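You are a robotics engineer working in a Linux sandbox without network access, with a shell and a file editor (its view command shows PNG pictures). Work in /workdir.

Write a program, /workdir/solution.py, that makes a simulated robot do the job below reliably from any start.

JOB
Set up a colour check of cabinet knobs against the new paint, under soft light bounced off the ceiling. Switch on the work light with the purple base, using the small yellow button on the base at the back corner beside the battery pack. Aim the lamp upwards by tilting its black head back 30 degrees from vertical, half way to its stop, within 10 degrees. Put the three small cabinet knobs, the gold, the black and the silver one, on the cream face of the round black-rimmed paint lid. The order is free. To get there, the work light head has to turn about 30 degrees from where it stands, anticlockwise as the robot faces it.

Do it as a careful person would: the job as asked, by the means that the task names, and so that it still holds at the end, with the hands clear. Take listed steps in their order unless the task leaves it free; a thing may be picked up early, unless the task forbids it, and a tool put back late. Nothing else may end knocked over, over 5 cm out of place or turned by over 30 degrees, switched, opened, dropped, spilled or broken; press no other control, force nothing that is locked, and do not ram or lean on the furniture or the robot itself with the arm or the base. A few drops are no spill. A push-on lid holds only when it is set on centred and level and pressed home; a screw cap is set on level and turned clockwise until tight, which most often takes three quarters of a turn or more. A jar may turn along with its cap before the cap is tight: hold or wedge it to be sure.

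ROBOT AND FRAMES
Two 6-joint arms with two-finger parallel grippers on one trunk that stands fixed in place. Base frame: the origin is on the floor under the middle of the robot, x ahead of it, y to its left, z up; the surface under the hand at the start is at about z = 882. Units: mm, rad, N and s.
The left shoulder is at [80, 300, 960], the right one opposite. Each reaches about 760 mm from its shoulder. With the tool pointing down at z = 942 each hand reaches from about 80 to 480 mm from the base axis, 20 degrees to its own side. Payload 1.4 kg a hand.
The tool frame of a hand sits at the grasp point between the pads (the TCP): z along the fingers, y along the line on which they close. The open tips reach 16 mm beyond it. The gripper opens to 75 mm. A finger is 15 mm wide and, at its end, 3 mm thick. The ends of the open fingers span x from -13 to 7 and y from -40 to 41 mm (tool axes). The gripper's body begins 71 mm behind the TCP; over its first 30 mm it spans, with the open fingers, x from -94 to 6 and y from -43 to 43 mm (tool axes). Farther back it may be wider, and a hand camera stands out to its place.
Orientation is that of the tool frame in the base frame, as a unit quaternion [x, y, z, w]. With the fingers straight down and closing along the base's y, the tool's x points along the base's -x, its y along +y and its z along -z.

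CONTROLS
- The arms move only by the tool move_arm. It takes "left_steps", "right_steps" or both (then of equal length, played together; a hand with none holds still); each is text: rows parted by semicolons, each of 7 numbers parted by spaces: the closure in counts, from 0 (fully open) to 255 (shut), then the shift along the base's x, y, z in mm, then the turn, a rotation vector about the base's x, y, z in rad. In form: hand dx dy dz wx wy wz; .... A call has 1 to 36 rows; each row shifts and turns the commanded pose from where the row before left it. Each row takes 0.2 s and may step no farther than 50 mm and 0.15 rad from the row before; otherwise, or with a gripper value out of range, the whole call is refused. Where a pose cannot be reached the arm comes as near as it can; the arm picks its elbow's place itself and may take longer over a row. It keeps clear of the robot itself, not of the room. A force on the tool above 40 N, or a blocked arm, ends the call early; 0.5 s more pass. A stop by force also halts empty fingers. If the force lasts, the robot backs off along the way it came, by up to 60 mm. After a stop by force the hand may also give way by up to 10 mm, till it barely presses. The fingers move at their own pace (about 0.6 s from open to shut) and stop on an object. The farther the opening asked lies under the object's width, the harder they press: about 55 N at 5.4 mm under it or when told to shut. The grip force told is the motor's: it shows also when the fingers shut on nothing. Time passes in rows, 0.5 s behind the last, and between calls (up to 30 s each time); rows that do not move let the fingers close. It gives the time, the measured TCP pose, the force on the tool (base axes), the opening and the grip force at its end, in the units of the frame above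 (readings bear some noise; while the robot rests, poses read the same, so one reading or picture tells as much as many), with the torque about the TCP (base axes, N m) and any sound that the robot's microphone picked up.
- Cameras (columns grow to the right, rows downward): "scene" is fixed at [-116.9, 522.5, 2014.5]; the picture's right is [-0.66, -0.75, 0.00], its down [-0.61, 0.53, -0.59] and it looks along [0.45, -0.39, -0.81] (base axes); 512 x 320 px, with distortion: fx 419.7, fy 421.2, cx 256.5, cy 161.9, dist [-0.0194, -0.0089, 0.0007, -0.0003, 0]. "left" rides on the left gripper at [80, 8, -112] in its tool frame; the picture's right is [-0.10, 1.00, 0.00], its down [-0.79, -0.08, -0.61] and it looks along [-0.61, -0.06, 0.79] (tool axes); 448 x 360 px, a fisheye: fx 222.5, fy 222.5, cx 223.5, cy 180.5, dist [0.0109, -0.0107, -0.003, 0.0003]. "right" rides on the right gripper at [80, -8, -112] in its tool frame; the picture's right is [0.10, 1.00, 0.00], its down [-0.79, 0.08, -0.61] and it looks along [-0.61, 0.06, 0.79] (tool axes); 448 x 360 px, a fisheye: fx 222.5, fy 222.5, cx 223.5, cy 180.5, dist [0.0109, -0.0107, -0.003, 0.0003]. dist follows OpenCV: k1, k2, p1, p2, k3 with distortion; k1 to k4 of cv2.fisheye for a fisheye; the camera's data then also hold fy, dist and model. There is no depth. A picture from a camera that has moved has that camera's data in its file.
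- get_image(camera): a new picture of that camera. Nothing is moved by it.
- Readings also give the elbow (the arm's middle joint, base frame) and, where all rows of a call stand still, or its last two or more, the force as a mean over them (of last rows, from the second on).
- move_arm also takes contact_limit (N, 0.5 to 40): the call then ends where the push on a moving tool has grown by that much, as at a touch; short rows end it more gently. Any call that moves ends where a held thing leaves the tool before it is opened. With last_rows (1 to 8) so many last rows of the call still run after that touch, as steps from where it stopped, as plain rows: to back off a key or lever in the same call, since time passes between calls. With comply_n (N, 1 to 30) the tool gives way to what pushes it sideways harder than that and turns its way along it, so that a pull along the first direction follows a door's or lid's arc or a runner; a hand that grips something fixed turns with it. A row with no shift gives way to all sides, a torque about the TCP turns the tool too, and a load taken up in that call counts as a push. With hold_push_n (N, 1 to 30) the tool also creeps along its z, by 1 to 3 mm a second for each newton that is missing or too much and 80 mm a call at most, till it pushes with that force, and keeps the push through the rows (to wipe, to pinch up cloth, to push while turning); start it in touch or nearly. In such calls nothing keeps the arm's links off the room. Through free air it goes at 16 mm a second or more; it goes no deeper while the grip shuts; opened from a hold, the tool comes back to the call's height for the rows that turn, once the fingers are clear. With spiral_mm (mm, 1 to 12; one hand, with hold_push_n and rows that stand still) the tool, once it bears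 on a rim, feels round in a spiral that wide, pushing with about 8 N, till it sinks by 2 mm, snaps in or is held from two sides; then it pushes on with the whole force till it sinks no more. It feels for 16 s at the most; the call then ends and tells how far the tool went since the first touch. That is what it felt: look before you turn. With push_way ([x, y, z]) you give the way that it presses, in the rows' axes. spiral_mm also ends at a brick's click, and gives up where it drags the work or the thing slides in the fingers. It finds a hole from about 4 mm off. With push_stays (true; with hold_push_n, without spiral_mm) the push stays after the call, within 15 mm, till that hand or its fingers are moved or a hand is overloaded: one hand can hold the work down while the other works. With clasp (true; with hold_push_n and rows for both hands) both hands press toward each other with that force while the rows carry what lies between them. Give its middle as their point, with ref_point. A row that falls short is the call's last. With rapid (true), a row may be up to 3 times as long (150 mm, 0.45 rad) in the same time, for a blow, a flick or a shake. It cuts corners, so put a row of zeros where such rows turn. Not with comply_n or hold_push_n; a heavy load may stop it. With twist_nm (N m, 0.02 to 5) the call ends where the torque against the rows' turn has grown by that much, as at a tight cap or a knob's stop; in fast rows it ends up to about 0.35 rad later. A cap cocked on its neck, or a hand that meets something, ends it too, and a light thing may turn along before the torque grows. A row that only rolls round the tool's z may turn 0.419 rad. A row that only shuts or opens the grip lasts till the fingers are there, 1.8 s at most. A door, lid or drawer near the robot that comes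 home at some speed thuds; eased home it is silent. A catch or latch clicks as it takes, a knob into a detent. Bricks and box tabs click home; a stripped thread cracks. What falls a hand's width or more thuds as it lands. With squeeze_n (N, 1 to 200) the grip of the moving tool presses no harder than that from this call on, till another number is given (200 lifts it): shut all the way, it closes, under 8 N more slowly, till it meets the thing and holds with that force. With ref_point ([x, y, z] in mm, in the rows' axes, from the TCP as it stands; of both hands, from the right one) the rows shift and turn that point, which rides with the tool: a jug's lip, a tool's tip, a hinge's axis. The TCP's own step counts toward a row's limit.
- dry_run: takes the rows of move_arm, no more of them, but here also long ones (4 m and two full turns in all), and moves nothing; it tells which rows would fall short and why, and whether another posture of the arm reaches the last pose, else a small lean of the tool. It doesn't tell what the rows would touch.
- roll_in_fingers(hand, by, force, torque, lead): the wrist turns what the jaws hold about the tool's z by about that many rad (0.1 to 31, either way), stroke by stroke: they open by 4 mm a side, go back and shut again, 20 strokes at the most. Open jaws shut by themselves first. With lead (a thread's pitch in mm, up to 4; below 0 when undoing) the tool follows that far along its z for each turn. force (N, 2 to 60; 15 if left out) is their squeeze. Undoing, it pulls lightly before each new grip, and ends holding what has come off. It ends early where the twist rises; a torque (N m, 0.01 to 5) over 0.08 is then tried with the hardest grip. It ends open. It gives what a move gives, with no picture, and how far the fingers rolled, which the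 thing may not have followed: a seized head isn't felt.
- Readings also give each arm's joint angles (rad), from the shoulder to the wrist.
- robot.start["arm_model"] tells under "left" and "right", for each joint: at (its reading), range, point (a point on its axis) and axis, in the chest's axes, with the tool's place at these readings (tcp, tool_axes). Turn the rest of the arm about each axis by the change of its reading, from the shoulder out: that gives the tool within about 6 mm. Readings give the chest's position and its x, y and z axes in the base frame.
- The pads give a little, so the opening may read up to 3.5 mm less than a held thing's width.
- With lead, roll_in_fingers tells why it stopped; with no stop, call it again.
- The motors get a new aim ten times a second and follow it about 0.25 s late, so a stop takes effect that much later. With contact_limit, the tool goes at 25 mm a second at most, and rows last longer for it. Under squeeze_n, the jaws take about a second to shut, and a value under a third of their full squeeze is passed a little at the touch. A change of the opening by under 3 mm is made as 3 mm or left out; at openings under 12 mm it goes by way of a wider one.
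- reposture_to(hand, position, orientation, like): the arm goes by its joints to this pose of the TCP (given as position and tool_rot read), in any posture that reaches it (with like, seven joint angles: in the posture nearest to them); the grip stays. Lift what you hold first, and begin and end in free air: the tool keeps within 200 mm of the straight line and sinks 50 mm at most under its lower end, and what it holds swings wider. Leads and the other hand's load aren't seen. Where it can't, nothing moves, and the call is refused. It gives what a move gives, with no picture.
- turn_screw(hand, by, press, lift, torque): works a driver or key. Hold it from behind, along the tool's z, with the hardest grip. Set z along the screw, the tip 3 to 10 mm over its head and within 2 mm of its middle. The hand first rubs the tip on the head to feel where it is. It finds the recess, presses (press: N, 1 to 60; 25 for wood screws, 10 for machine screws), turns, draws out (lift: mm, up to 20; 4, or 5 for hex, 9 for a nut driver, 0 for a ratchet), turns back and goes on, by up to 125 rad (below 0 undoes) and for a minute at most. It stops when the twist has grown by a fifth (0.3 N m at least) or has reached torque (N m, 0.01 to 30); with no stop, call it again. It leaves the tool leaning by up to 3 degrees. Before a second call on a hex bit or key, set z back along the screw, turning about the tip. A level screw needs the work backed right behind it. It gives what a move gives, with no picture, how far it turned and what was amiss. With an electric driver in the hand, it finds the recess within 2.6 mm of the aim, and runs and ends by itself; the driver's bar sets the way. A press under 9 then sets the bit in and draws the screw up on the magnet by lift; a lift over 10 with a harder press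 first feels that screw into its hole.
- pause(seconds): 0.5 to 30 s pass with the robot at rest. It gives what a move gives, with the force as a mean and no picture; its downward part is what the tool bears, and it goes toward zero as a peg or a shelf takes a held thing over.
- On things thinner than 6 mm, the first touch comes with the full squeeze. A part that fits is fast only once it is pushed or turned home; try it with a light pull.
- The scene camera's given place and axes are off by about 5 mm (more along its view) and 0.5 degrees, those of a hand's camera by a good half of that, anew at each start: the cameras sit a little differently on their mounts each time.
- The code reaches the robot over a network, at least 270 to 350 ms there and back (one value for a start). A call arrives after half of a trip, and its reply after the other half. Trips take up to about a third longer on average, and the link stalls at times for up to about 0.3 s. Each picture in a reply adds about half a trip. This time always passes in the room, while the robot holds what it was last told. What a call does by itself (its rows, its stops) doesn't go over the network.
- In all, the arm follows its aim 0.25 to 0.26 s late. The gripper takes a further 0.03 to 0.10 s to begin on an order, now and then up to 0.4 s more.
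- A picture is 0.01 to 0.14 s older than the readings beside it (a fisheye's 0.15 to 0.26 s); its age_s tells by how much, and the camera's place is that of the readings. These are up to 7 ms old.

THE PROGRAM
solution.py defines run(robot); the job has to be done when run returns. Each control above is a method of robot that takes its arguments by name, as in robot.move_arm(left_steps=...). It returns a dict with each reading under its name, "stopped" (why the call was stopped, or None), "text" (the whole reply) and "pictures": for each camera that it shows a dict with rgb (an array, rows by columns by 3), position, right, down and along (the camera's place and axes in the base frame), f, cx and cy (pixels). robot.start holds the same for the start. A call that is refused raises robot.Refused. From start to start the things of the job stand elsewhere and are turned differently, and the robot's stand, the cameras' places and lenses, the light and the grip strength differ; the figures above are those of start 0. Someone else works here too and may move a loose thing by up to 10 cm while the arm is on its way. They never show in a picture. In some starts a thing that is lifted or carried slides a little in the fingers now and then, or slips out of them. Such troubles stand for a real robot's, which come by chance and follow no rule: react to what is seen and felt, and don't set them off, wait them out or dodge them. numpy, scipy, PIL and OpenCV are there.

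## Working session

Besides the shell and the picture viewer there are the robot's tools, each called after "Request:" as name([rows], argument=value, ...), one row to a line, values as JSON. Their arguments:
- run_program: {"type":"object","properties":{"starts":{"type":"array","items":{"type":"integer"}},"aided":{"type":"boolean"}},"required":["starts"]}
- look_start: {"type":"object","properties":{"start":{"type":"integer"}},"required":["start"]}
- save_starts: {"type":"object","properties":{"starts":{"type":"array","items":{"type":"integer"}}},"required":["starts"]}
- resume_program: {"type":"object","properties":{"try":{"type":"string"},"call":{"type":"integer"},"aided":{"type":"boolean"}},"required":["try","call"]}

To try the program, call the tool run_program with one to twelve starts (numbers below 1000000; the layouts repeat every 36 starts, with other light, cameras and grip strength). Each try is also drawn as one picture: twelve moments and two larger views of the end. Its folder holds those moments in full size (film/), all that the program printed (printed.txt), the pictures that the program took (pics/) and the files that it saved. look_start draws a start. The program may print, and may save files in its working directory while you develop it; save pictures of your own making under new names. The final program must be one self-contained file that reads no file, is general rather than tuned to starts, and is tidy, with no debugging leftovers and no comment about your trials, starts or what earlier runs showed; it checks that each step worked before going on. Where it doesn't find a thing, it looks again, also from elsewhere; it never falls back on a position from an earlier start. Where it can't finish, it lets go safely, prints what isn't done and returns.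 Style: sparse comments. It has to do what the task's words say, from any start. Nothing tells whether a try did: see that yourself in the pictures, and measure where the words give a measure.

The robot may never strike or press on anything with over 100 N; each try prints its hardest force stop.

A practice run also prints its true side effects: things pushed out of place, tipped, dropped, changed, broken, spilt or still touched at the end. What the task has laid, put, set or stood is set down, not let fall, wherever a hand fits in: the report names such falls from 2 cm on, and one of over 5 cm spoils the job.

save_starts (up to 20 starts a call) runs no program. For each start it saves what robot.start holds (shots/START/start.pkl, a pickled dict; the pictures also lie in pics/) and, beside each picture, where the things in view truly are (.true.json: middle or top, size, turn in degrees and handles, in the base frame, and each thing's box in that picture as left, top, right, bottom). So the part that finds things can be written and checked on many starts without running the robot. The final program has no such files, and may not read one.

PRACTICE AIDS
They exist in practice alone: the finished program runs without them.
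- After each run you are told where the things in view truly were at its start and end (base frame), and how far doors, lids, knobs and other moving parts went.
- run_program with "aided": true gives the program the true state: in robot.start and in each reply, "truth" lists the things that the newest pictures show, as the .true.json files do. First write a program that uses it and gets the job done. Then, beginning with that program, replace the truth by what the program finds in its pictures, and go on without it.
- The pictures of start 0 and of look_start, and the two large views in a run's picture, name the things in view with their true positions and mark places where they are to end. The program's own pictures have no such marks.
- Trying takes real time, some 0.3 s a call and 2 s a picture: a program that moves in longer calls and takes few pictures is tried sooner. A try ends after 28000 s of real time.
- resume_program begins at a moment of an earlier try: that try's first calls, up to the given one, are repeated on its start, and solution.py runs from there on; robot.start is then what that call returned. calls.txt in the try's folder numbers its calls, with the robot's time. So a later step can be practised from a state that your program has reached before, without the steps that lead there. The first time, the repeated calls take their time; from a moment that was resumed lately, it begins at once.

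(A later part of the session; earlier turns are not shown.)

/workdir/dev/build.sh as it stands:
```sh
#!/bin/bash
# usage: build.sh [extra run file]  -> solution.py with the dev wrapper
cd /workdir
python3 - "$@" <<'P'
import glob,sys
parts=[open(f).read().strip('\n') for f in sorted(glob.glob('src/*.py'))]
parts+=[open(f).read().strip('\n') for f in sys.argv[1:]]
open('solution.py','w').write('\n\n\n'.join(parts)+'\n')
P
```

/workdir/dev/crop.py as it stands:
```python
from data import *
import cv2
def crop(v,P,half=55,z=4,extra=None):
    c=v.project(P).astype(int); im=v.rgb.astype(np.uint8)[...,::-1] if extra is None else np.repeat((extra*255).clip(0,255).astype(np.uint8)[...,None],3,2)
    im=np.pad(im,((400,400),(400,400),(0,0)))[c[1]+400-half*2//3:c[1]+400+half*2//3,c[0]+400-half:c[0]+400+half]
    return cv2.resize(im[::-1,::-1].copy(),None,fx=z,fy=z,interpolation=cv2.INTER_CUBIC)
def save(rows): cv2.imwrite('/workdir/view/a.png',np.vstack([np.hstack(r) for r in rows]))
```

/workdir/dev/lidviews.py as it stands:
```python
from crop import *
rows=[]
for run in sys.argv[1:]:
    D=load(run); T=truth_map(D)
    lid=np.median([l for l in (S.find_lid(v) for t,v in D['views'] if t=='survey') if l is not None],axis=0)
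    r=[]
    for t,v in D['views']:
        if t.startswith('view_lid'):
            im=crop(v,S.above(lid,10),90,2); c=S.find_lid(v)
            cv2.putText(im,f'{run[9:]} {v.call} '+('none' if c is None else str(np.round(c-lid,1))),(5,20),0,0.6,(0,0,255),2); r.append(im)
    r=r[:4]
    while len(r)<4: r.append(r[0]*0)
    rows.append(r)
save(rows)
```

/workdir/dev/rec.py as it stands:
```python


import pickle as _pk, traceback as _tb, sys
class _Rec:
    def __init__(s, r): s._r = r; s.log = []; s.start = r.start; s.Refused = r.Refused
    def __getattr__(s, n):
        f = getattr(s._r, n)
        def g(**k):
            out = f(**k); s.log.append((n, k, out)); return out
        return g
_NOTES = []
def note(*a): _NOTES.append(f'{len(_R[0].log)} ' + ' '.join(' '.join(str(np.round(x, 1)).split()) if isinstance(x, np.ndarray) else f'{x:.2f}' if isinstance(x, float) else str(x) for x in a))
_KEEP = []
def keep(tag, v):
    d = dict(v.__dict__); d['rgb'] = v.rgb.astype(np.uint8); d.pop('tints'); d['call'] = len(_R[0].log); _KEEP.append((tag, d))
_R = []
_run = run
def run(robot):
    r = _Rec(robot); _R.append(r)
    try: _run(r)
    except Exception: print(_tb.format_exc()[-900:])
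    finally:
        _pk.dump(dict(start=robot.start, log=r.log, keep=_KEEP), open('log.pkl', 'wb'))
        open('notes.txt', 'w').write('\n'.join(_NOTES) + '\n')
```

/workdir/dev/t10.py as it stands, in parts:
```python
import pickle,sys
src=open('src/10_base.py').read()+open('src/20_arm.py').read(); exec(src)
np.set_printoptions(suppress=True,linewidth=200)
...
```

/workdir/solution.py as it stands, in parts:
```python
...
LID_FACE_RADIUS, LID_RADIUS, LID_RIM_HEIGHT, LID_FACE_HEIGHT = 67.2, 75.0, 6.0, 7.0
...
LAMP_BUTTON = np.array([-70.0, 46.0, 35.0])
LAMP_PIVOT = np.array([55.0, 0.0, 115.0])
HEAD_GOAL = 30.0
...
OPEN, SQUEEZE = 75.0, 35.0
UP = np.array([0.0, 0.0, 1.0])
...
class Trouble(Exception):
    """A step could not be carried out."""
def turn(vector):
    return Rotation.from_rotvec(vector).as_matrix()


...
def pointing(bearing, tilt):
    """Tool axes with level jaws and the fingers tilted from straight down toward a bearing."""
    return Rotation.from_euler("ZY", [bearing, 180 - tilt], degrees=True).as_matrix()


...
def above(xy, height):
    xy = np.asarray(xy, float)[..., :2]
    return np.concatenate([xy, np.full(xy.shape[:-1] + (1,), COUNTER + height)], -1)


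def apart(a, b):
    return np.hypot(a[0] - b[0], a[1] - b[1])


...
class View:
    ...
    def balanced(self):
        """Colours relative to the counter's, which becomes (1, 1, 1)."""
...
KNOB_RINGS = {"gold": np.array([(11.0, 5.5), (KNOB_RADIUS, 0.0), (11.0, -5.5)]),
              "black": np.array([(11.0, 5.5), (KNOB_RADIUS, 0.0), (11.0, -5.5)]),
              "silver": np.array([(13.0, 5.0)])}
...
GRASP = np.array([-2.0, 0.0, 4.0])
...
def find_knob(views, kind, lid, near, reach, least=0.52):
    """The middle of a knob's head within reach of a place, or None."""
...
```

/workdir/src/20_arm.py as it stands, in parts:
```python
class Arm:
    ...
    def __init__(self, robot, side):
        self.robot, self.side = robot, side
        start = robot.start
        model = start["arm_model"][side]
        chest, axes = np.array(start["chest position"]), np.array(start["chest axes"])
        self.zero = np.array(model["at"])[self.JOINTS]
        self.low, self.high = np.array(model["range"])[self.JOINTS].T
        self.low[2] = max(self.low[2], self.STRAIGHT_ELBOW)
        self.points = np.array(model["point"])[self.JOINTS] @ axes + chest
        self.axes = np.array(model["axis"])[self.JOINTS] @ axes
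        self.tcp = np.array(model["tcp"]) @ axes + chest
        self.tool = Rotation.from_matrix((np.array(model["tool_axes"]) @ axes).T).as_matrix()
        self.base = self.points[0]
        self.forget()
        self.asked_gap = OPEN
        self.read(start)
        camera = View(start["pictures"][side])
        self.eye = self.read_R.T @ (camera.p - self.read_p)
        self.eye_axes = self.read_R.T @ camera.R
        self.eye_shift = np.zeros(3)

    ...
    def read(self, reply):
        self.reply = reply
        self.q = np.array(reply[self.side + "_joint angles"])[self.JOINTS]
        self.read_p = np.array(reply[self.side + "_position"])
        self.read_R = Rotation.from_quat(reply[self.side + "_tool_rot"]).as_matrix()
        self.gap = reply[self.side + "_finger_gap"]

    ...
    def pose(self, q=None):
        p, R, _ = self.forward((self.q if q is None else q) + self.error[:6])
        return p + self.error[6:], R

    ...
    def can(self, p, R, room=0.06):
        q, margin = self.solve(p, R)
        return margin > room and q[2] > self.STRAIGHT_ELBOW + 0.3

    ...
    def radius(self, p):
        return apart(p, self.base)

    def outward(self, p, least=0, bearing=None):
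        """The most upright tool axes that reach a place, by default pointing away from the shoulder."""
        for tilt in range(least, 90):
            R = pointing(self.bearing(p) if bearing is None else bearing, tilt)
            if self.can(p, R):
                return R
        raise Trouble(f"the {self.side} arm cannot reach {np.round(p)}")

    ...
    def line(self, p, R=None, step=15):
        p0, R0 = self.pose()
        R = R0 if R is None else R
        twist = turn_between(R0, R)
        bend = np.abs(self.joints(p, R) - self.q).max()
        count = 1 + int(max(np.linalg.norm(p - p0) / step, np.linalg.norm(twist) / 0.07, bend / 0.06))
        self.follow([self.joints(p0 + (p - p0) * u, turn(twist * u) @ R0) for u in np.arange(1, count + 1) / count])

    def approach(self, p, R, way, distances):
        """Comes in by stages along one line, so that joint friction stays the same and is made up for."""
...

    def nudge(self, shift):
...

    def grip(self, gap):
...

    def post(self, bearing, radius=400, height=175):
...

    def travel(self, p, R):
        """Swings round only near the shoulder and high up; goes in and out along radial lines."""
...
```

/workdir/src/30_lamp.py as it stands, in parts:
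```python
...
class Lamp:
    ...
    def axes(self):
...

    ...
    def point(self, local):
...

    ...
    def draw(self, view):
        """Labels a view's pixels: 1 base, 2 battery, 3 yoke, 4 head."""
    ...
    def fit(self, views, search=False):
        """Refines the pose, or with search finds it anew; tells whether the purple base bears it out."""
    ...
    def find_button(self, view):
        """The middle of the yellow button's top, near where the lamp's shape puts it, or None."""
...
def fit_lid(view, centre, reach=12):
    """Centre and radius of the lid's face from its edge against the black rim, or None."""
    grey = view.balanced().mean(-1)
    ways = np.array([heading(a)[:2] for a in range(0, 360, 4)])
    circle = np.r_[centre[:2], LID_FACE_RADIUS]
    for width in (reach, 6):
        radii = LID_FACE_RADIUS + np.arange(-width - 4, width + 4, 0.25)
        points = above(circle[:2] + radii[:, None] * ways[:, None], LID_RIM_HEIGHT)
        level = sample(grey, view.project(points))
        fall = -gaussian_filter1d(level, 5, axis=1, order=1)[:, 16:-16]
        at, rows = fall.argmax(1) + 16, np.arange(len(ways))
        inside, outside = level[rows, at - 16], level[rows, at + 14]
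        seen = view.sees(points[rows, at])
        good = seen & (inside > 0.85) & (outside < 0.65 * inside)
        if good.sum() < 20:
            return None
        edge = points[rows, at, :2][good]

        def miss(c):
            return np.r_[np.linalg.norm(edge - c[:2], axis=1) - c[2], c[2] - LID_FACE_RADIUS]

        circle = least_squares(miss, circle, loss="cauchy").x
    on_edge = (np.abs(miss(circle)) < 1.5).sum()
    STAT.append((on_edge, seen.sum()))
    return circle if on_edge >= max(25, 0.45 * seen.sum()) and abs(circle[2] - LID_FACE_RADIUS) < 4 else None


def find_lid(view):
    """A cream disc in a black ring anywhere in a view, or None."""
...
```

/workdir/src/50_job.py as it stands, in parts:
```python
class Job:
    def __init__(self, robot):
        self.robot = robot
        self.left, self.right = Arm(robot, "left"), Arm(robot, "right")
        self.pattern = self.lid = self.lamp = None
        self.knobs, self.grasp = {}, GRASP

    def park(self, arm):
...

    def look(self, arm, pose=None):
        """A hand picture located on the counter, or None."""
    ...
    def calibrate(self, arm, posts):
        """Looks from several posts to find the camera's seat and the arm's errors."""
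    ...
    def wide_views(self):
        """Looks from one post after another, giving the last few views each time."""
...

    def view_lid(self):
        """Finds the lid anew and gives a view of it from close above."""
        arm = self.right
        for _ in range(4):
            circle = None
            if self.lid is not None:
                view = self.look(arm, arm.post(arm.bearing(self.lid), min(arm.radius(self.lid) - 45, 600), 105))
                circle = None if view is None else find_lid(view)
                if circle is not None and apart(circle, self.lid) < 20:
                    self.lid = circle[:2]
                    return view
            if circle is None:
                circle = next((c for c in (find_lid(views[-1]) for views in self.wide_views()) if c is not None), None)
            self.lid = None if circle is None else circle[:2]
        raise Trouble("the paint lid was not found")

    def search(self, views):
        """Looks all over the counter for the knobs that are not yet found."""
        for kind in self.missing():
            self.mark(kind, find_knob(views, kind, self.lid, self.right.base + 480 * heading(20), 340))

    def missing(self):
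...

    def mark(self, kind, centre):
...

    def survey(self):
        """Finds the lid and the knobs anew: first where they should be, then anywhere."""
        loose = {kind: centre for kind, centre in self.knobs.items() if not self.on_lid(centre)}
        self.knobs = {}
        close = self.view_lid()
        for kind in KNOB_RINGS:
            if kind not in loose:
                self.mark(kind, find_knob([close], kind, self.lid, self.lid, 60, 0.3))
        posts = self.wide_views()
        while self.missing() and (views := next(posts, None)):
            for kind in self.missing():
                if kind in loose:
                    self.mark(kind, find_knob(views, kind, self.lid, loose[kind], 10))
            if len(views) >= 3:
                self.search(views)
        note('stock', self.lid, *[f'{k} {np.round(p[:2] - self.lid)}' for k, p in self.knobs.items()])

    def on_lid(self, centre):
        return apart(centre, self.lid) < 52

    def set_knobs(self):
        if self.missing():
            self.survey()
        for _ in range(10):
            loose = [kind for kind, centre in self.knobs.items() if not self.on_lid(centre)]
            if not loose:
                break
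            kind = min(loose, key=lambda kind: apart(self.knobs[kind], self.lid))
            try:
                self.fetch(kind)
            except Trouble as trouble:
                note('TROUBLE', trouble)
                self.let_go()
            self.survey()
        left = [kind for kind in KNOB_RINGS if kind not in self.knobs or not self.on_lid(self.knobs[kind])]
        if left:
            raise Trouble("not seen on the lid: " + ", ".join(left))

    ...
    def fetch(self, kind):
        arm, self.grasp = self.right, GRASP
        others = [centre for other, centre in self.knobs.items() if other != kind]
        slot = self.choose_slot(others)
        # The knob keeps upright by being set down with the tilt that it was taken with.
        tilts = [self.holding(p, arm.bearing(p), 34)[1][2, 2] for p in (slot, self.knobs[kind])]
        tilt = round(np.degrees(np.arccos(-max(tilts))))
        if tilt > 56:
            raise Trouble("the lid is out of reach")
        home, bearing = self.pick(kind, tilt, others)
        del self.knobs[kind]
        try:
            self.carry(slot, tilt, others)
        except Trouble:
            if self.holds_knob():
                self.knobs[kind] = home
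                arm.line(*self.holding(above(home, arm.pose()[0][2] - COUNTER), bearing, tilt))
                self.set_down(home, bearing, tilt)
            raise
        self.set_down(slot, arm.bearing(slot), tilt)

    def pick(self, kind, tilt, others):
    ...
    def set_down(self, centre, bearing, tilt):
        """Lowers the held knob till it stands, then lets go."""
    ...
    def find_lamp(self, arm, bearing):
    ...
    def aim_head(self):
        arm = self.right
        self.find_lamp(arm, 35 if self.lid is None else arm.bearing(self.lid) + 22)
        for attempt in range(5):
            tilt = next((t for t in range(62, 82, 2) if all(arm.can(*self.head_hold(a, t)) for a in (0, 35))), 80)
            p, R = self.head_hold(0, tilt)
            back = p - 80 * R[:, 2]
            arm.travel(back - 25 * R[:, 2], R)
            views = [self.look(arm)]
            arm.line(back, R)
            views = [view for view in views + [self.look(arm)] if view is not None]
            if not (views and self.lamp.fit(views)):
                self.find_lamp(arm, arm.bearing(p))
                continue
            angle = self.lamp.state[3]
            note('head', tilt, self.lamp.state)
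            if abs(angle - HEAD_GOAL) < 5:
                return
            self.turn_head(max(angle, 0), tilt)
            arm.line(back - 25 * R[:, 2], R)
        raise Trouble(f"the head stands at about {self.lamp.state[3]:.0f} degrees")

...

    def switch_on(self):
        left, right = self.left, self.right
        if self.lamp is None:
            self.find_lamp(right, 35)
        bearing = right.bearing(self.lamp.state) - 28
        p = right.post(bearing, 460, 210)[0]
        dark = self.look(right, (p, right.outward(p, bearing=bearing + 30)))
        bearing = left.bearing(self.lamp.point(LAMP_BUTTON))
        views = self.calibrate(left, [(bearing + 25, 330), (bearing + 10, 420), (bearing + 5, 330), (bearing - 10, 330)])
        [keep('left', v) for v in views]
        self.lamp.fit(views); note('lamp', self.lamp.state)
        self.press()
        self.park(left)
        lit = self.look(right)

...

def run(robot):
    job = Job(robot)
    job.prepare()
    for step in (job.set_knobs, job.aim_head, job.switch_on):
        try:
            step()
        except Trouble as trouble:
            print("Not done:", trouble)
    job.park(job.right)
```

```bash
cd /workdir; python3 - <<'P'
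def sub(path, old, new, count=1):
    s=open(path).read()
    assert old in s, (path, old)
    open(path,'w').write(s.replace(old,new,count))
sub('src/30_lamp.py','    STAT.append((on_edge, seen.sum()))\n','')
sub('src/20_arm.py','''        self.asked_gap = OPEN
''','''        self.asked_gap, self.clicks = OPEN, 0
''')
sub('src/20_arm.py','''        self.reply = reply
''','''        self.reply = reply
        self.clicks += "click" in str(reply.get("heard"))
''')
s=open('src/50_job.py').read()
a=s.index('    def view_lid'); b=s.index('    def search')
s=s[:a]+'''    def view_lid(self, aside=0):
        """Finds the lid anew and gives a view of it from close above."""
        arm = self.right
        for _ in range(4):
            circle = None
            if self.lid is not None:
                view = self.look(arm, arm.post(arm.bearing(self.lid) + aside, min(arm.radius(self.lid) - 55, 580), 155))
                circle = None if view is None else find_lid(view)
                if circle is not None and apart(circle, self.lid) < 20:
                    self.lid = circle[:2]
                    return view
            if circle is None:
                circle = next((c for c in (find_lid(views[-1]) for views in self.wide_views()) if c is not None), None)
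            self.lid = None if circle is None else circle[:2]
        raise Trouble("the paint lid was not found")

'''+s[b:]
a=s.index('    def survey'); b=s.index('    def on_lid')
s=s[:a]+'''    def survey(self):
        """Finds the lid and the knobs anew: first where they should be, then anywhere."""
        loose = {kind: centre for kind, centre in self.knobs.items() if not self.on_lid(centre)}
        placed = {kind: centre - [*self.lid, 0] for kind, centre in self.knobs.items() if kind not in loose}
        self.knobs = {}
        for aside in (0, 7):
            close = self.view_lid(aside)
            for kind in set(placed) - set(self.knobs):
                self.mark(kind, find_knob([close], kind, self.lid, placed[kind][:2] + self.lid, 15, 0.3))
            if set(placed) == set(self.knobs):
                break
        posts = self.wide_views()
        while self.missing() and (views := next(posts, None)):
            for kind in set(loose) - set(self.knobs):
                self.mark(kind, find_knob(views, kind, self.lid, loose[kind], 10))
            if len(views) >= 3:
                self.search(views)
        for kind in self.missing():
            self.mark(kind, find_knob([close], kind, self.lid, self.lid, LID_RADIUS, 0.35))
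        # A knob that was set down and shows nowhere else keeps its place free.
        self.unseen = self.missing()
        for kind in set(placed) - set(self.knobs):
            self.knobs[kind] = placed[kind] + [*self.lid, 0]
        note('stock', self.lid, *[f'{k} {np.round(p[:2] - self.lid)}' for k, p in self.knobs.items()], self.unseen)

'''+s[b:]
s=s.replace('''        left = [kind for kind in KNOB_RINGS if kind not in self.knobs or not self.on_lid(self.knobs[kind])]
''','''        left = [kind for kind in KNOB_RINGS if kind in self.unseen or not self.on_lid(self.knobs[kind])]
''')
s=s.replace('self.knobs, self.grasp = {}, GRASP','self.knobs, self.unseen, self.grasp = {}, [], GRASP')
s=s.replace('''        self.set_down(slot, arm.bearing(slot), tilt)
''','''        self.knobs[kind] = slot
        self.set_down(slot, arm.bearing(slot), tilt)
''')
s=s.replace('if abs(angle - HEAD_GOAL) < 5:','if -4 < angle - HEAD_GOAL < 7:')
a=s.index('    def switch_on'); b=s.index('def run(')
s=s[:a]+'''    def glow(self):
        """How bright the black head looks from in front; the lit lamp's glare covers it."""
        arm, head = self.right, self.lamp.point(LAMP_PIVOT)
        for aside in (28, 36, 22):
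            p = arm.post(arm.bearing(self.lamp.state) - aside, 460, 210)[0]
            view = self.look(arm, (p, arm.outward(p, bearing=np.degrees(np.arctan2(*(head - p)[1::-1])))))
            if view is not None:
                return np.percentile(view.balanced().min(-1)[self.lamp.draw(view) == 4], 25)
        raise Trouble("the work light could not be watched")

    def switch_on(self):
        arm = self.left
        if self.lamp is None:
            self.find_lamp(self.right, 35)
        dark = self.glow()
        bearing = arm.bearing(self.lamp.point(LAMP_BUTTON))
        views = self.calibrate(arm, [(bearing + 25, 330), (bearing + 10, 420), (bearing + 5, 330), (bearing - 10, 330)])
        [keep('left', v) for v in views]
        found = self.lamp.fit(views); note('lamp', self.lamp.state, found)
        arm.clicks = 0
        for _ in range(5):
            if not found:
                self.find_lamp(arm, bearing + 10)
            try:
                self.press()
            except Trouble as trouble:
                note('TROUBLE', trouble)
            self.park(arm)
            arm.grip(OPEN)
            glow = self.glow(); note('glow', dark, glow, arm.clicks)
            if glow > 1.4 * dark:
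                return
            if arm.clicks >= 3:
                break
            found = False
        raise Trouble("the work light was not seen to come on")

    def press(self):
        """Presses the button till it clicks, with shut fingers that lean away from the battery."""
        arm, lamp = self.left, self.lamp
        button = lamp.point(LAMP_BUTTON)
        for tilt in range(42, 64, 2):
            R = turn(-lamp.axes[:, 0] * np.radians(14)) @ pointing(lamp.state[2], tilt)
            tip = R @ [5, 0, 16] + lamp.axes @ [1.5, -1, 0]
            if arm.can(button - tip + 85 * UP, R):
                break
        arm.grip(0)
        arm.travel(button - tip + 85 * UP, R)
        try:
            for height in (65, 45):
                arm.line(button - tip + height * UP, R)
                view = self.look(arm)
                button = None if view is None else lamp.find_button(view)
                if button is None:
                    raise Trouble("the button is not where it was")
                note('button', tilt, (button - lamp.point(LAMP_BUTTON)) @ lamp.axes)
            p, clicks = button - tip, arm.clicks
            arm.approach(p, R, -UP, (25, 13, 5))
            for _ in range(30):
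                miss = p - arm.pose()[0]
                note('   press', -miss @ lamp.axes, np.array(arm.reply['left_wrist_force']), arm.clicks)
                if arm.clicks > clicks or np.hypot(*miss[:2]) > 8 or miss[2] > 8:
                    break
                arm.nudge(np.r_[0.6 * miss[:2], -3.0])
        finally:
            arm.line(above(arm.pose()[0], LAMP_BUTTON[2] - tip[2] + 80), R)


'''+s[b:]
s=s.replace('''    job.park(job.right)
''','''    job.park(job.right)
''')
open('src/50_job.py','w').write(s)
P
dev/build.sh dev/rec.py; python3 -c "import ast;ast.parse(open('/workdir/solution.py').read())"
cat > dev/brief.sh <<'P'
#!/bin/bash
# brief.sh run... : short notes
cd /workdir/runs
for r in "$@"; do echo -n "== $r: "; grep -v "down \|rest\|gripped\|sprang\|hold miss\|calibrate\|let go\|press \|find gold\|find black\|gap \|carry" $r/notes.txt | sed 's/\[[^]]*9[34][0-9.]*\]//; s/find //; s/^[0-9]* *//; s/stock \[[^]]*\]/stock/; s/tilt //; s/aside //; s/miss //; s/lamp \[.*\]/lamp/; s/head \([0-9]*\) \[.* \([^ ][^ ]*\) *\]/head \1 \2/' | tr '\n' ';' | sed 's/  */ /g' | cut -c1-${W:-1500}; echo; done
P
chmod +x dev/brief.sh
```

```text
(no output)
```

Request:
run_program(starts=[4,7,8,9,10,11], aided=true)

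```text
start 4: the program ran to its end; ended at 430 s after 204 calls; force stops 0; side effects: none; picture: runs/011_start4/film.png
truly, at the start (base frame, mm): work light button middle [553.0, 212.0, 948.0], slid to -0.0 (shut 0.0, open 3.0); work light head middle [609.0, 91.0, 1030.0], turned to 0.0 degrees (shut 0.0, open 60.0); cabinet knob middle [528.0, -96.0, 929.0], turned -16.0 degrees; paint can lid middle [635.0, -122.0, 918.0], turned -90.0 degrees; cabinet knob middle [422.0, -58.0, 929.0], turned 78.0 degrees; cabinet knob middle [453.0, -116.0, 929.0], turned 63.0 degrees; dishwasher rinse button middle [388.0, -325.0, 755.0], slid to -0.0 (shut 0.0, open 3.0); dishwasher start button middle [388.0, -385.0, 755.0], slid to -0.0 (shut 0.0, open 3.0); flat screwdriver middle [529.0, -222.0, 929.0], turned 18.0 degrees; dishwasher cancel button middle [388.0, -445.0, 755.0], slid to -0.0 (shut 0.0, open 3.0); paint brush middle [498.0, -505.0, 959.0], turned -170.0 degrees; battery pack middle [545.0, 155.0, 968.0], turned 45.0 degrees; work light middle [570.0, 130.0, 980.0], turned 45.0 degrees; peninsula top drawer middle [605.0, 376.0, 774.0], slid to 0.0 (shut 0.0, open 400.0); terry rag middle [540.0, 564.0, 927.0], its own corners [[456.0, 601.0, 922.0], [426.0, 558.0, 925.0], [596.0, 560.0, 933.0], [644.0, 613.0, 919.0]], 35% lying open; painting set box middle [555.0, -550.0, 949.0], turned -169.0 degrees
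truly, at the end (base frame, mm): work light button middle [553.0, 212.0, 948.0], slid to -0.0 (shut 0.0, open 3.0); work light head middle [609.0, 91.0, 1030.0], turned to 28.7 degrees (shut 0.0, open 60.0); cabinet knob middle [634.0, -88.0, 936.0], turned -18.0 degrees; paint can lid middle [635.0, -122.0, 918.0], turned -90.0 degrees; cabinet knob middle [600.0, -122.0, 936.0], turned 63.0 degrees; cabinet knob middle [642.0, -138.0, 936.0], turned 52.0 degrees; paint brush middle [498.0, -505.0, 959.0], turned -170.0 degrees; roller cover middle [502.0, -591.0, 982.0], turned -162.0 degrees; flat screwdriver middle [529.0, -222.0, 929.0], turned 18.0 degrees; cardboard insert middle [555.0, -550.0, 935.0], turned -169.0 degrees; painting set box middle [555.0, -550.0, 949.0], turned -169.0 degrees; dishwasher start button middle [388.0, -385.0, 755.0], slid to -0.0 (shut 0.0, open 3.0); dishwasher rinse button middle [388.0, -325.0, 755.0], slid to -0.0 (shut 0.0, open 3.0); plaster flake middle [287.0, -752.0, 916.0], turned -40.0 degrees; terry rag middle [540.0, 564.0, 927.0], its own corners [[456.0, 601.0, 922.0], [426.0, 558.0, 925.0], [596.0, 560.0, 933.0], [644.0, 613.0, 919.0]], 35% lying open; crumpled shrink wrap middle [410.0, -766.0, 929.0], its own corners [[324.0, -705.0, 921.0], [352.0, -840.0, 923.0], [479.0, -819.0, 917.0], [462.0, -701.0, 915.0]], 47% lying open
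truly, parts that move: work light button slides from 0 (shut) to 3 (open) mm: -0 at the start, -0 to 1.7 on the way, -0 at the end; work light head turns from 0 (shut) to 60 (open) degrees: 0 at the start, 0 to 28.7 on the way, 28.7 at the end; dishwasher rinse button slides from 0 (shut) to 3 (open) mm: -0 at the start, -0 to -0 on the way, -0 at the end; dishwasher start button slides from 0 (shut) to 3 (open) mm: -0 at the start, -0 to -0 on the way, -0 at the end; dishwasher cancel button slides from 0 (shut) to 3 (open) mm: -0 at the start, -0 to -0 on the way, -0 at the end; peninsula top drawer slides from 0 (shut) to 400 (open) mm: 0 at the start, 0 to 0 on the way, 0 at the end

start 7: the program ran to its end; ended at 427 s after 203 calls; force stops 0; side effects: none; picture: runs/011_start7/film.png
truly, at the start (base frame, mm): work light button middle [553.0, 112.0, 948.0], slid to -0.0 (shut 0.0, open 3.0); work light head middle [609.0, -9.0, 1030.0], turned to 0.0 degrees (shut 0.0, open 60.0); cabinet knob middle [471.0, -189.0, 929.0], turned -172.0 degrees; paint can lid middle [635.0, -222.0, 918.0], turned -90.0 degrees; cabinet knob middle [406.0, -154.0, 929.0], turned 11.0 degrees; cabinet knob middle [454.0, -242.0, 929.0], turned 58.0 degrees; flat screwdriver middle [529.0, -322.0, 929.0], turned 18.0 degrees; dishwasher rinse button middle [388.0, -425.0, 755.0], slid to -0.0 (shut 0.0, open 3.0); dishwasher start button middle [388.0, -485.0, 755.0], slid to -0.0 (shut 0.0, open 3.0); terry rag middle [540.0, 464.0, 927.0], its own corners [[456.0, 501.0, 922.0], [426.0, 458.0, 925.0], [596.0, 460.0, 933.0], [644.0, 513.0, 919.0]], 35% lying open; dishwasher cancel button middle [388.0, -545.0, 755.0], slid to -0.0 (shut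 0.0, open 3.0); peninsula top drawer middle [605.0, 276.0, 774.0], slid to 0.0 (shut 0.0, open 400.0); battery pack middle [545.0, 55.0, 968.0], turned 45.0 degrees; paint brush middle [498.0, -605.0, 959.0], turned -170.0 degrees; work light middle [570.0, 30.0, 980.0], turned 45.0 degrees; small terry rag middle [690.0, 401.0, 929.0], its own corners [[719.0, 498.0, 921.0], [686.0, 490.0, 933.0], [666.0, 315.0, 925.0], [719.0, 301.0, 918.0]], 33% lying open
truly, at the end (base frame, mm): work light button middle [553.0, 112.0, 948.0], slid to -0.0 (shut 0.0, open 3.0); work light head middle [609.0, -9.0, 1030.0], turned to 28.4 degrees (shut 0.0, open 60.0); cabinet knob middle [637.0, -190.0, 936.0], turned 163.0 degrees; paint can lid middle [636.0, -222.0, 918.0], turned -90.0 degrees; cabinet knob middle [602.0, -218.0, 936.0], turned -2.0 degrees; cabinet knob middle [641.0, -235.0, 936.0], turned 56.0 degrees; flat screwdriver middle [529.0, -322.0, 929.0], turned 18.0 degrees; paint brush middle [498.0, -605.0, 959.0], turned -170.0 degrees; roller cover middle [502.0, -691.0, 982.0], turned -162.0 degrees; cardboard insert middle [555.0, -650.0, 935.0], turned -169.0 degrees; painting set box middle [555.0, -650.0, 949.0], turned -169.0 degrees; paint pail middle [695.0, -375.0, 998.0], turned -90.0 degrees
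truly, parts that move: work light button slides from 0 (shut) to 3 (open) mm: -0 at the start, -0 to 1.4 on the way, -0 at the end; work light head turns from 0 (shut) to 60 (open) degrees: 0 at the start, 0 to 28.4 on the way, 28.4 at the end; dishwasher rinse button slides from 0 (shut) to 3 (open) mm: -0 at the start, -0 to -0 on the way, -0 at the end; dishwasher start button slides from 0 (shut) to 3 (open) mm: -0 at the start, -0 to -0 on the way, -0 at the end; dishwasher cancel button slides from 0 (shut) to 3 (open) mm: -0 at the start, -0 to -0 on the way, -0 at the end; peninsula top drawer slides from 0 (shut) to 400 (open) mm: 0 at the start, 0 to 0 on the way, 0 at the end; dishwasher door turns from 0 (shut) to 88 (open) degrees: -0 at the start, -0 to -0 on the way, -0 at the end

start 8: the program ran to its end; ended at 551 s after 252 calls; force stops 0; side effects: none; picture: runs/011_start8/film.png
truly, at the start (base frame, mm): work light button middle [553.0, 212.0, 948.0], slid to -0.0 (shut 0.0, open 3.0); work light head middle [609.0, 91.0, 1030.0], turned to 0.0 degrees (shut 0.0, open 60.0); cabinet knob middle [466.0, -60.0, 929.0], turned -138.0 degrees; paint can lid middle [635.0, -122.0, 918.0], turned -90.0 degrees; cabinet knob middle [406.0, 94.0, 929.0], turned 93.0 degrees; cabinet knob middle [440.0, -121.0, 929.0], turned -127.0 degrees; dishwasher rinse button middle [388.0, -325.0, 755.0], slid to -0.0 (shut 0.0, open 3.0); dishwasher start button middle [388.0, -385.0, 755.0], slid to -0.0 (shut 0.0, open 3.0); flat screwdriver middle [529.0, -222.0, 929.0], turned 18.0 degrees; dishwasher cancel button middle [388.0, -445.0, 755.0], slid to -0.0 (shut 0.0, open 3.0); paint brush middle [498.0, -505.0, 959.0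], turned -170.0 degrees; battery pack middle [545.0, 155.0, 968.0], turned 45.0 degrees; work light middle [570.0, 130.0, 980.0], turned 45.0 degrees; peninsula top drawer middle [605.0, 376.0, 774.0], slid to 0.0 (shut 0.0, open 400.0); painting set box middle [555.0, -550.0, 949.0], turned -169.0 degrees; cardboard insert middle [555.0, -550.0, 935.0], turned -169.0 degrees
truly, at the end (base frame, mm): work light button middle [553.0, 212.0, 948.0], slid to -0.0 (shut 0.0, open 3.0); work light head middle [609.0, 91.0, 1030.0], turned to 30.0 degrees (shut 0.0, open 60.0); cabinet knob middle [630.0, -90.0, 936.0], turned -149.0 degrees; paint can lid middle [635.0, -122.0, 918.0], turned -90.0 degrees; cabinet knob middle [598.0, -123.0, 936.0], turned 63.0 degrees; cabinet knob middle [655.0, -134.0, 936.0], turned -96.0 degrees; paint brush middle [498.0, -505.0, 959.0], turned -170.0 degrees; roller cover middle [502.0, -591.0, 982.0], turned -162.0 degrees; flat screwdriver middle [529.0, -222.0, 929.0], turned 18.0 degrees; cardboard insert middle [555.0, -550.0, 935.0], turned -169.0 degrees; painting set box middle [555.0, -550.0, 949.0], turned -169.0 degrees; dishwasher start button middle [388.0, -385.0, 755.0], slid to -0.0 (shut 0.0, open 3.0); dishwasher rinse button middle [388.0, -325.0, 755.0], slid to -0.0 (shut 0.0, open 3.0); plaster flake middle [287.0, -752.0, 916.0], turned -40.0 degrees; terry rag middle [540.0, 564.0, 927.0], its own corners [[456.0, 601.0, 922.0], [426.0, 558.0, 925.0], [596.0, 560.0, 933.0], [644.0, 613.0, 919.0]], 35% lying open; crumpled shrink wrap middle [410.0, -766.0, 929.0], its own corners [[324.0, -705.0, 921.0], [352.0, -840.0, 923.0], [479.0, -819.0, 917.0], [462.0, -701.0, 915.0]], 47% lying open
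truly, parts that move: work light button slides from 0 (shut) to 3 (open) mm: -0 at the start, -0 to 1.7 on the way, -0 at the end; work light head turns from 0 (shut) to 60 (open) degrees: 0 at the start, 0 to 30 on the way, 30 at the end; dishwasher rinse button slides from 0 (shut) to 3 (open) mm: -0 at the start, -0 to -0 on the way, -0 at the end; dishwasher start button slides from 0 (shut) to 3 (open) mm: -0 at the start, -0 to -0 on the way, -0 at the end; dishwasher cancel button slides from 0 (shut) to 3 (open) mm: -0 at the start, -0 to -0 on the way, -0 at the end; peninsula top drawer slides from 0 (shut) to 400 (open) mm: 0 at the start, 0 to 0 on the way, 0 at the end
Not done: not seen on the lid: silver

start 9: the program ran to its end; ended at 414 s after 200 calls; force stops 0; side effects: none; picture: runs/011_start9/film.png
truly, at the start (base frame, mm): work light button middle [553.0, 212.0, 948.0], slid to -0.0 (shut 0.0, open 3.0); work light head middle [609.0, 91.0, 1030.0], turned to 0.0 degrees (shut 0.0, open 60.0); cabinet knob middle [445.0, -89.0, 929.0], turned 48.0 degrees; paint can lid middle [635.0, -122.0, 918.0], turned -90.0 degrees; cabinet knob middle [415.0, 24.0, 929.0], turned -88.0 degrees; cabinet knob middle [398.0, -190.0, 929.0], turned -87.0 degrees; dishwasher rinse button middle [388.0, -325.0, 755.0], slid to -0.0 (shut 0.0, open 3.0); dishwasher start button middle [388.0, -385.0, 755.0], slid to -0.0 (shut 0.0, open 3.0); flat screwdriver middle [529.0, -222.0, 929.0], turned 18.0 degrees; dishwasher cancel button middle [388.0, -445.0, 755.0], slid to -0.0 (shut 0.0, open 3.0); paint brush middle [498.0, -505.0, 959.0], turned -170.0 degrees; battery pack middle [545.0, 155.0, 968.0], turned 45.0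 degrees; work light middle [570.0, 130.0, 980.0], turned 45.0 degrees; peninsula top drawer middle [605.0, 376.0, 774.0], slid to 0.0 (shut 0.0, open 400.0); terry rag middle [540.0, 564.0, 927.0], its own corners [[456.0, 601.0, 922.0], [426.0, 558.0, 925.0], [596.0, 560.0, 933.0], [644.0, 613.0, 919.0]], 35% lying open; painting set box middle [555.0, -550.0, 949.0], turned -169.0 degrees
truly, at the end (base frame, mm): work light button middle [553.0, 212.0, 948.0], slid to -0.0 (shut 0.0, open 3.0); work light head middle [609.0, 91.0, 1030.0], turned to 28.5 degrees (shut 0.0, open 60.0); cabinet knob middle [626.0, -91.0, 936.0], turned 40.0 degrees; paint can lid middle [636.0, -122.0, 918.0], turned -90.0 degrees; cabinet knob middle [600.0, -123.0, 936.0], turned -113.0 degrees; cabinet knob middle [641.0, -139.0, 936.0], turned -89.0 degrees; paint brush middle [498.0, -505.0, 959.0], turned -170.0 degrees; roller cover middle [502.0, -591.0, 982.0], turned -162.0 degrees; flat screwdriver middle [529.0, -222.0, 929.0], turned 18.0 degrees; cardboard insert middle [555.0, -550.0, 935.0], turned -169.0 degrees; painting set box middle [555.0, -550.0, 949.0], turned -169.0 degrees; dishwasher rinse button middle [388.0, -325.0, 755.0], slid to -0.0 (shut 0.0, open 3.0); plaster flake middle [287.0, -752.0, 916.0], turned -40.0 degrees; crumpled shrink wrap middle [410.0, -766.0, 929.0], its own corners [[324.0, -705.0, 921.0], [352.0, -840.0, 923.0], [479.0, -819.0, 917.0], [462.0, -701.0, 915.0]], 47% lying open
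truly, parts that move: work light button slides from 0 (shut) to 3 (open) mm: -0 at the start, -0 to 1.8 on the way, -0 at the end; work light head turns from 0 (shut) to 60 (open) degrees: 0 at the start, 0 to 28.5 on the way, 28.5 at the end; dishwasher rinse button slides from 0 (shut) to 3 (open) mm: -0 at the start, -0 to -0 on the way, -0 at the end; dishwasher start button slides from 0 (shut) to 3 (open) mm: -0 at the start, -0 to -0 on the way, -0 at the end; dishwasher cancel button slides from 0 (shut) to 3 (open) mm: -0 at the start, -0 to -0 on the way, -0 at the end; peninsula top drawer slides from 0 (shut) to 400 (open) mm: 0 at the start, 0 to 0 on the way, 0 at the end

start 10: the program ran to its end; ended at 416 s after 198 calls; force stops 0; side effects: none; picture: runs/011_start10/film.png
truly, at the start (base frame, mm): work light button middle [553.0, 212.0, 948.0], slid to -0.0 (shut 0.0, open 3.0); work light head middle [609.0, 91.0, 1030.0], turned to 0.0 degrees (shut 0.0, open 60.0); cabinet knob middle [510.0, -80.0, 929.0], turned -54.0 degrees; paint can lid middle [635.0, -122.0, 918.0], turned -90.0 degrees; cabinet knob middle [448.0, -42.0, 929.0], turned -31.0 degrees; cabinet knob middle [417.0, -111.0, 929.0], turned -79.0 degrees; dishwasher rinse button middle [388.0, -325.0, 755.0], slid to -0.0 (shut 0.0, open 3.0); dishwasher start button middle [388.0, -385.0, 755.0], slid to -0.0 (shut 0.0, open 3.0); flat screwdriver middle [529.0, -222.0, 929.0], turned 18.0 degrees; dishwasher cancel button middle [388.0, -445.0, 755.0], slid to -0.0 (shut 0.0, open 3.0); paint brush middle [498.0, -505.0, 959.0], turned -170.0 degrees; battery pack middle [545.0, 155.0, 968.0], turned 45.0 degrees; work light middle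 [570.0, 130.0, 980.0], turned 45.0 degrees; peninsula top drawer middle [605.0, 376.0, 774.0], slid to 0.0 (shut 0.0, open 400.0); terry rag middle [540.0, 564.0, 927.0], its own corners [[456.0, 601.0, 922.0], [426.0, 558.0, 925.0], [596.0, 560.0, 933.0], [644.0, 613.0, 919.0]], 35% lying open; painting set box middle [555.0, -550.0, 949.0], turned -169.0 degrees
truly, at the end (base frame, mm): work light button middle [553.0, 212.0, 948.0], slid to -0.0 (shut 0.0, open 3.0); work light head middle [609.0, 91.0, 1030.0], turned to 28.7 degrees (shut 0.0, open 60.0); cabinet knob middle [632.0, -90.0, 936.0], turned -60.0 degrees; paint can lid middle [635.0, -122.0, 918.0], turned -90.0 degrees; cabinet knob middle [645.0, -134.0, 936.0], turned -49.0 degrees; cabinet knob middle [599.0, -125.0, 936.0], turned -89.0 degrees; paint brush middle [498.0, -505.0, 959.0], turned -170.0 degrees; roller cover middle [502.0, -591.0, 982.0], turned -162.0 degrees; flat screwdriver middle [529.0, -222.0, 929.0], turned 18.0 degrees; dishwasher start button middle [388.0, -385.0, 755.0], slid to -0.0 (shut 0.0, open 3.0); cardboard insert middle [555.0, -550.0, 935.0], turned -169.0 degrees; painting set box middle [555.0, -550.0, 949.0], turned -169.0 degrees; dishwasher rinse button middle [388.0, -325.0, 755.0], slid to -0.0 (shut 0.0, open 3.0); plaster flake middle [287.0, -752.0, 916.0], turned -40.0 degrees; crumpled shrink wrap middle [410.0, -766.0, 929.0], its own corners [[324.0, -705.0, 921.0], [352.0, -840.0, 923.0], [479.0, -819.0, 917.0], [462.0, -701.0, 915.0]], 47% lying open
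truly, parts that move: work light button slides from 0 (shut) to 3 (open) mm: -0 at the start, -0 to 3 on the way, -0 at the end; work light head turns from 0 (shut) to 60 (open) degrees: 0 at the start, 0 to 28.7 on the way, 28.7 at the end; dishwasher rinse button slides from 0 (shut) to 3 (open) mm: -0 at the start, -0 to -0 on the way, -0 at the end; dishwasher start button slides from 0 (shut) to 3 (open) mm: -0 at the start, -0 to -0 on the way, -0 at the end; dishwasher cancel button slides from 0 (shut) to 3 (open) mm: -0 at the start, -0 to -0 on the way, -0 at the end; peninsula top drawer slides from 0 (shut) to 400 (open) mm: 0 at the start, 0 to 0 on the way, 0 at the end

start 11: the program ran to its end; ended at 345 s after 164 calls; force stops 0; side effects: none; picture: runs/011_start11/film.png
truly, at the start (base frame, mm): work light button middle [553.0, 12.0, 948.0], slid to -0.0 (shut 0.0, open 3.0); work light head middle [609.0, -109.0, 1030.0], turned to 0.0 degrees (shut 0.0, open 60.0); cabinet knob middle [422.0, -292.0, 929.0], turned -119.0 degrees; paint can lid middle [635.0, -322.0, 918.0], turned -90.0 degrees; cabinet knob middle [405.0, -116.0, 929.0], turned -26.0 degrees; cabinet knob middle [490.0, -336.0, 929.0], turned 110.0 degrees; flat screwdriver middle [529.0, -422.0, 929.0], turned 18.0 degrees; terry rag middle [540.0, 364.0, 927.0], its own corners [[456.0, 401.0, 922.0], [426.0, 358.0, 925.0], [596.0, 360.0, 933.0], [644.0, 413.0, 919.0]], 35% lying open; dishwasher rinse button middle [388.0, -525.0, 755.0], slid to -0.0 (shut 0.0, open 3.0); dishwasher start button middle [388.0, -585.0, 755.0], slid to -0.0 (shut 0.0, open 3.0); peninsula top drawer middle [605.0, 176.0, 774.0], slid to 0.0 (shut 0.0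, open 400.0); work light middle [570.0, -70.0, 980.0], turned 45.0 degrees; battery pack middle [545.0, -45.0, 968.0], turned 45.0 degrees; dishwasher cancel button middle [388.0, -645.0, 755.0], slid to -0.0 (shut 0.0, open 3.0); small terry rag middle [690.0, 301.0, 929.0], its own corners [[719.0, 398.0, 921.0], [686.0, 390.0, 933.0], [666.0, 215.0, 925.0], [719.0, 201.0, 918.0]], 33% lying open; dishwasher door middle [417.0, -395.0, 496.0], turned to -0.0 degrees (shut 0.0, open 88.0)
truly, at the end (base frame, mm): work light button middle [553.0, 12.0, 948.0], slid to -0.0 (shut 0.0, open 3.0); work light head middle [609.0, -109.0, 1030.0], turned to 28.5 degrees (shut 0.0, open 60.0); cabinet knob middle [638.0, -338.0, 936.0], turned -122.0 degrees; paint can lid middle [636.0, -322.0, 918.0], turned -90.0 degrees; cabinet knob middle [601.0, -313.0, 936.0], turned -54.0 degrees; cabinet knob middle [649.0, -291.0, 936.0], turned 116.0 degrees; flat screwdriver middle [529.0, -422.0, 929.0], turned 18.0 degrees; terry rag middle [540.0, 364.0, 927.0], its own corners [[456.0, 401.0, 922.0], [426.0, 358.0, 925.0], [596.0, 360.0, 933.0], [644.0, 413.0, 919.0]], 35% lying open; paint brush middle [498.0, -705.0, 959.0], turned -170.0 degrees
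truly, parts that move: work light button slides from 0 (shut) to 3 (open) mm: -0 at the start, -0 to -0 on the way, -0 at the end; work light head turns from 0 (shut) to 60 (open) degrees: 0 at the start, 0 to 28.5 on the way, 28.5 at the end; dishwasher rinse button slides from 0 (shut) to 3 (open) mm: -0 at the start, -0 to -0 on the way, -0 at the end; dishwasher start button slides from 0 (shut) to 3 (open) mm: -0 at the start, -0 to -0 on the way, -0 at the end; peninsula top drawer slides from 0 (shut) to 400 (open) mm: 0 at the start, 0 to 0 on the way, 0 at the end; dishwasher cancel button slides from 0 (shut) to 3 (open) mm: -0 at the start, -0 to -0 on the way, -0 at the end; dishwasher door turns from 0 (shut) to 88 (open) degrees: -0 at the start, -0 to -0 on the way, -0 at the end
Not done: the right arm cannot reach [ 517. -350. 1125.]
```

```bash
cd /workdir; dev/brief.sh 011_start{4,7,8,9,10,11}; grep -n "silver\|gap\|carry" runs/011_start8/notes.txt | head -30 | cut -c1-120
```

```text
== 011_start4: silver 4 0.77;pick gold 38 0 [-2.8 0.4 -2.9];silver 1 0.81;stock gold [ 1. 35.] black [-213. 65.] silver [-181. 8.] [];silver 1 0.86;silver 1 0.82;pick silver 38 0 [ 1.2 -0.6 0.8];silver 1 0.58;stock gold [ 1. 35.] silver [ 7. -18.] black [-214. 64.] [];pick black 34 0 [0.2 0.2 0.7];silver 1 0.62;stock gold [ 0. 35.] black [-35. 1.] silver [ 7. -17.] [];lamp;head 62 2.;head 62 31.2;lamp True;button 46 [3. 0. 0.];button 46 [2.7 0.3 0. ];glow 0.50920314 1.3089517 1;

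== 011_start7: silver 4 0.81;pick gold 36 20 [-1.7 -0.3 -1.1];silver 1 0.83;stock gold [ 3. 34.] black [-229. 68.] silver [-178. -21.] [];silver 1 0.77;silver 1 0.68;pick silver 35 0 [ 0.3 -0.6 -0.1];silver 1 0.48;stock gold [ 4. 34.] silver [ 6. -14.] black [-229. 68.] [];pick black 34 0 [-0.4 0.2 -0.2];silver 1 0.46;stock black [-32. 3.] gold [ 4. 34.] silver [ 6. -14.] [];lamp;head 62 1.2;head 62 32.;lamp True;button 44 [ 1.3 -0.8 0. ];button 44 [-2.7 -0.3 0. ];glow 0.48866186 1.2182176 1;

== 011_start8: silver 4 0.78;pick gold 39 0 [1.3 0.4 0.9];silver 1 0.77;stock gold [-3. 33.] silver [-195. 2.] black [-229. 217.] [];silver 1 0.82;silver 1 0.77;pick silver 39 0 [ 1.4 -0.4 0.5];silver 1 0.13;silver 1 0.09;silver 3 0.27;silver 4 0.39;silver 4 0.39;silver 4 0.39;silver 4 0.27;silver 1 -0.01;stock gold [-2. 33.] black [-229. 217.] silver [ 8. -14.] ['silver'];pick black 34 0 [-3.3 -0.1 -2.8];silver 1 0.12;silver 1 0.13;silver 3 0.23;silver 4 0.36;silver 4 0.36;silver 4 0.36;silver 4 0.24;silver 1 0.00;stock gold [-3. 33.] black [-37. -2.] silver [ 8. -14.] ['silver'];lamp;head 62 5.000e-01;head 62 32.8;lamp True;button 42 [2.7 0.8 0. ];button 42 [2.7 0.8 0. ];glow 0.50009656 1.3614604 1;

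== 011_start9: silver 4 0.75;pick gold 37 0 [ 0.6 -0.7 0.7];silver 1 0.67;stock gold [-8. 31.] black [-221. 147.] silver [-232. -68.] [];silver 1 0.76;silver 1 0.80;pick silver 36 0 [-0.9 -0.4 -0.1];silver 1 0.45;stock gold [-8. 32.] silver [ 6. -19.] black [-222. 147.] [];pick black 34 0 [-1.8 0.5 -2.3];silver 1 0.53;stock black [-35. -1.] gold [-7. 32.] silver [ 6. -18.] [];lamp;head 62 1.;head 62 30.5;lamp True;button 42 [ 0.5 -0. 0. ];button 42 [-2.1 1.1 0. ];glow 0.48838884 1.3351382 1;

== 011_start10: silver 4 0.70;pick gold 40 0 [-0.9 -0.7 -1.7];silver 1 0.76;stock gold [-1. 34.] black [-189. 81.] silver [-217. 12.] [];pick black 40 0 [-0.4 0.7 -0.6];silver 1 0.78;stock gold [-1. 34.] black [ 11. -11.] silver [-217. 13.] [];silver 1 0.77;silver 1 0.77;pick silver 34 0 [-1.6 0.1 -1.4];silver 1 0.79;stock gold [-1. 34.] silver [-36. -3.] black [ 9. -12.] [];lamp;head 62 2.000e-01;head 62 31.5;lamp True;button 42 [0. 0. 0.];button 42 [ 1.9 -0.8 0. ];glow 0.4688402 1.2367159 1;

== 011_start11: silver 4 0.72;silver 1 0.85;silver 1 0.67;pick silver 34 0 [ 1.8 -0.6 0.3];silver 1 0.25;silver 1 0.42;stock silver [16. 32.] gold [-212. 32.] black [-229. 209.] [];pick gold 34 0 [ 0. -0.2 -0.6];silver 1 0.30;stock silver [15. 32.] gold [ 4. -17.] black [-229. 210.] [];pick black 34 0 [-0.5 -0.5 0.1];silver 1 0.34;stock silver [15. 32.] gold [ 4. -17.] black [-33. 9.] [];lamp;head 62 1.2;head 62 33.2;

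4:19   find silver 4 [ 445.6 -114.7 937.5] 0.78
8:34 gap 28.80
9:38 carry 16 [-0.8 0. 66.1] 28.80
16:59   find silver 1 [ 445.6 -114.7 937.5] 0.77
18:59 stock [ 640.2 -117. ] gold [-3. 33.] silver [-195.    2.] black [-229.  217.] []
19:64   find silver 1 [ 445.1 -114.7 937.5] 0.82
20:67   find silver 1 [ 445.6 -114.7 937.5] 0.77
21:70 pick silver tilt 39 aside 0 miss [ 1.4 -0.4 0.5]
22:73 gap 28.80
23:77 carry 16 [-0.6 -1.1 66.2] 28.80
29:92   find silver 1 [ 647.2 -141.3 944.5] 0.13
30:97   find silver 1 [ 645.3 -137.7 944.5] 0.09
32:107   find silver 3 [636.1 164.8 937.5] 0.27
33:110   find silver 4 [ 631.1 -433.2 937.5] 0.39
34:113   find silver 4 [ 631.1 -433.2 937.5] 0.39
35:116   find silver 4 [ 631.1 -433.2 937.5] 0.39
36:119   find silver 4 [ 527.1 -449.2 937.5] 0.27
37:119   find silver 1 [663.9 -67. 944.5] -0.01
38:119 stock [ 639.9 -116.5] gold [-2. 33.] black [-229.  217.] silver [  8. -14.] ['silver']
42:134 gap 28.80
43:138 carry 16 [ 0.1 -0.5 66.9] 28.80
50:153   find silver 1 [ 646.1 -141.2 944.5] 0.12
51:158   find silver 1 [ 645.6 -137.6 944.5] 0.13
52:168   find silver 3 [637.1 168.8 937.5] 0.23
53:171   find silver 4 [ 634.1 -435.7 937.5] 0.36
54:174   find silver 4 [ 634.1 -435.7 937.5] 0.36
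55:177   find silver 4 [ 634.1 -435.7 937.5] 0.36
56:180   find silver 4 [ 630.1 -435.7 937.5] 0.24
57:180   find silver 1 [ 678.8 -126.5 944.5] 0.00
58:180 stock [ 640.3 -116.5] gold [-3. 33.] black [-37.  -2.] silver [  8. -14.] ['silver']
```

```bash
cd /workdir/dev; python3 lidviews.py 011_start{4,7,8,9,10,11}
```

```text
(no output)
```

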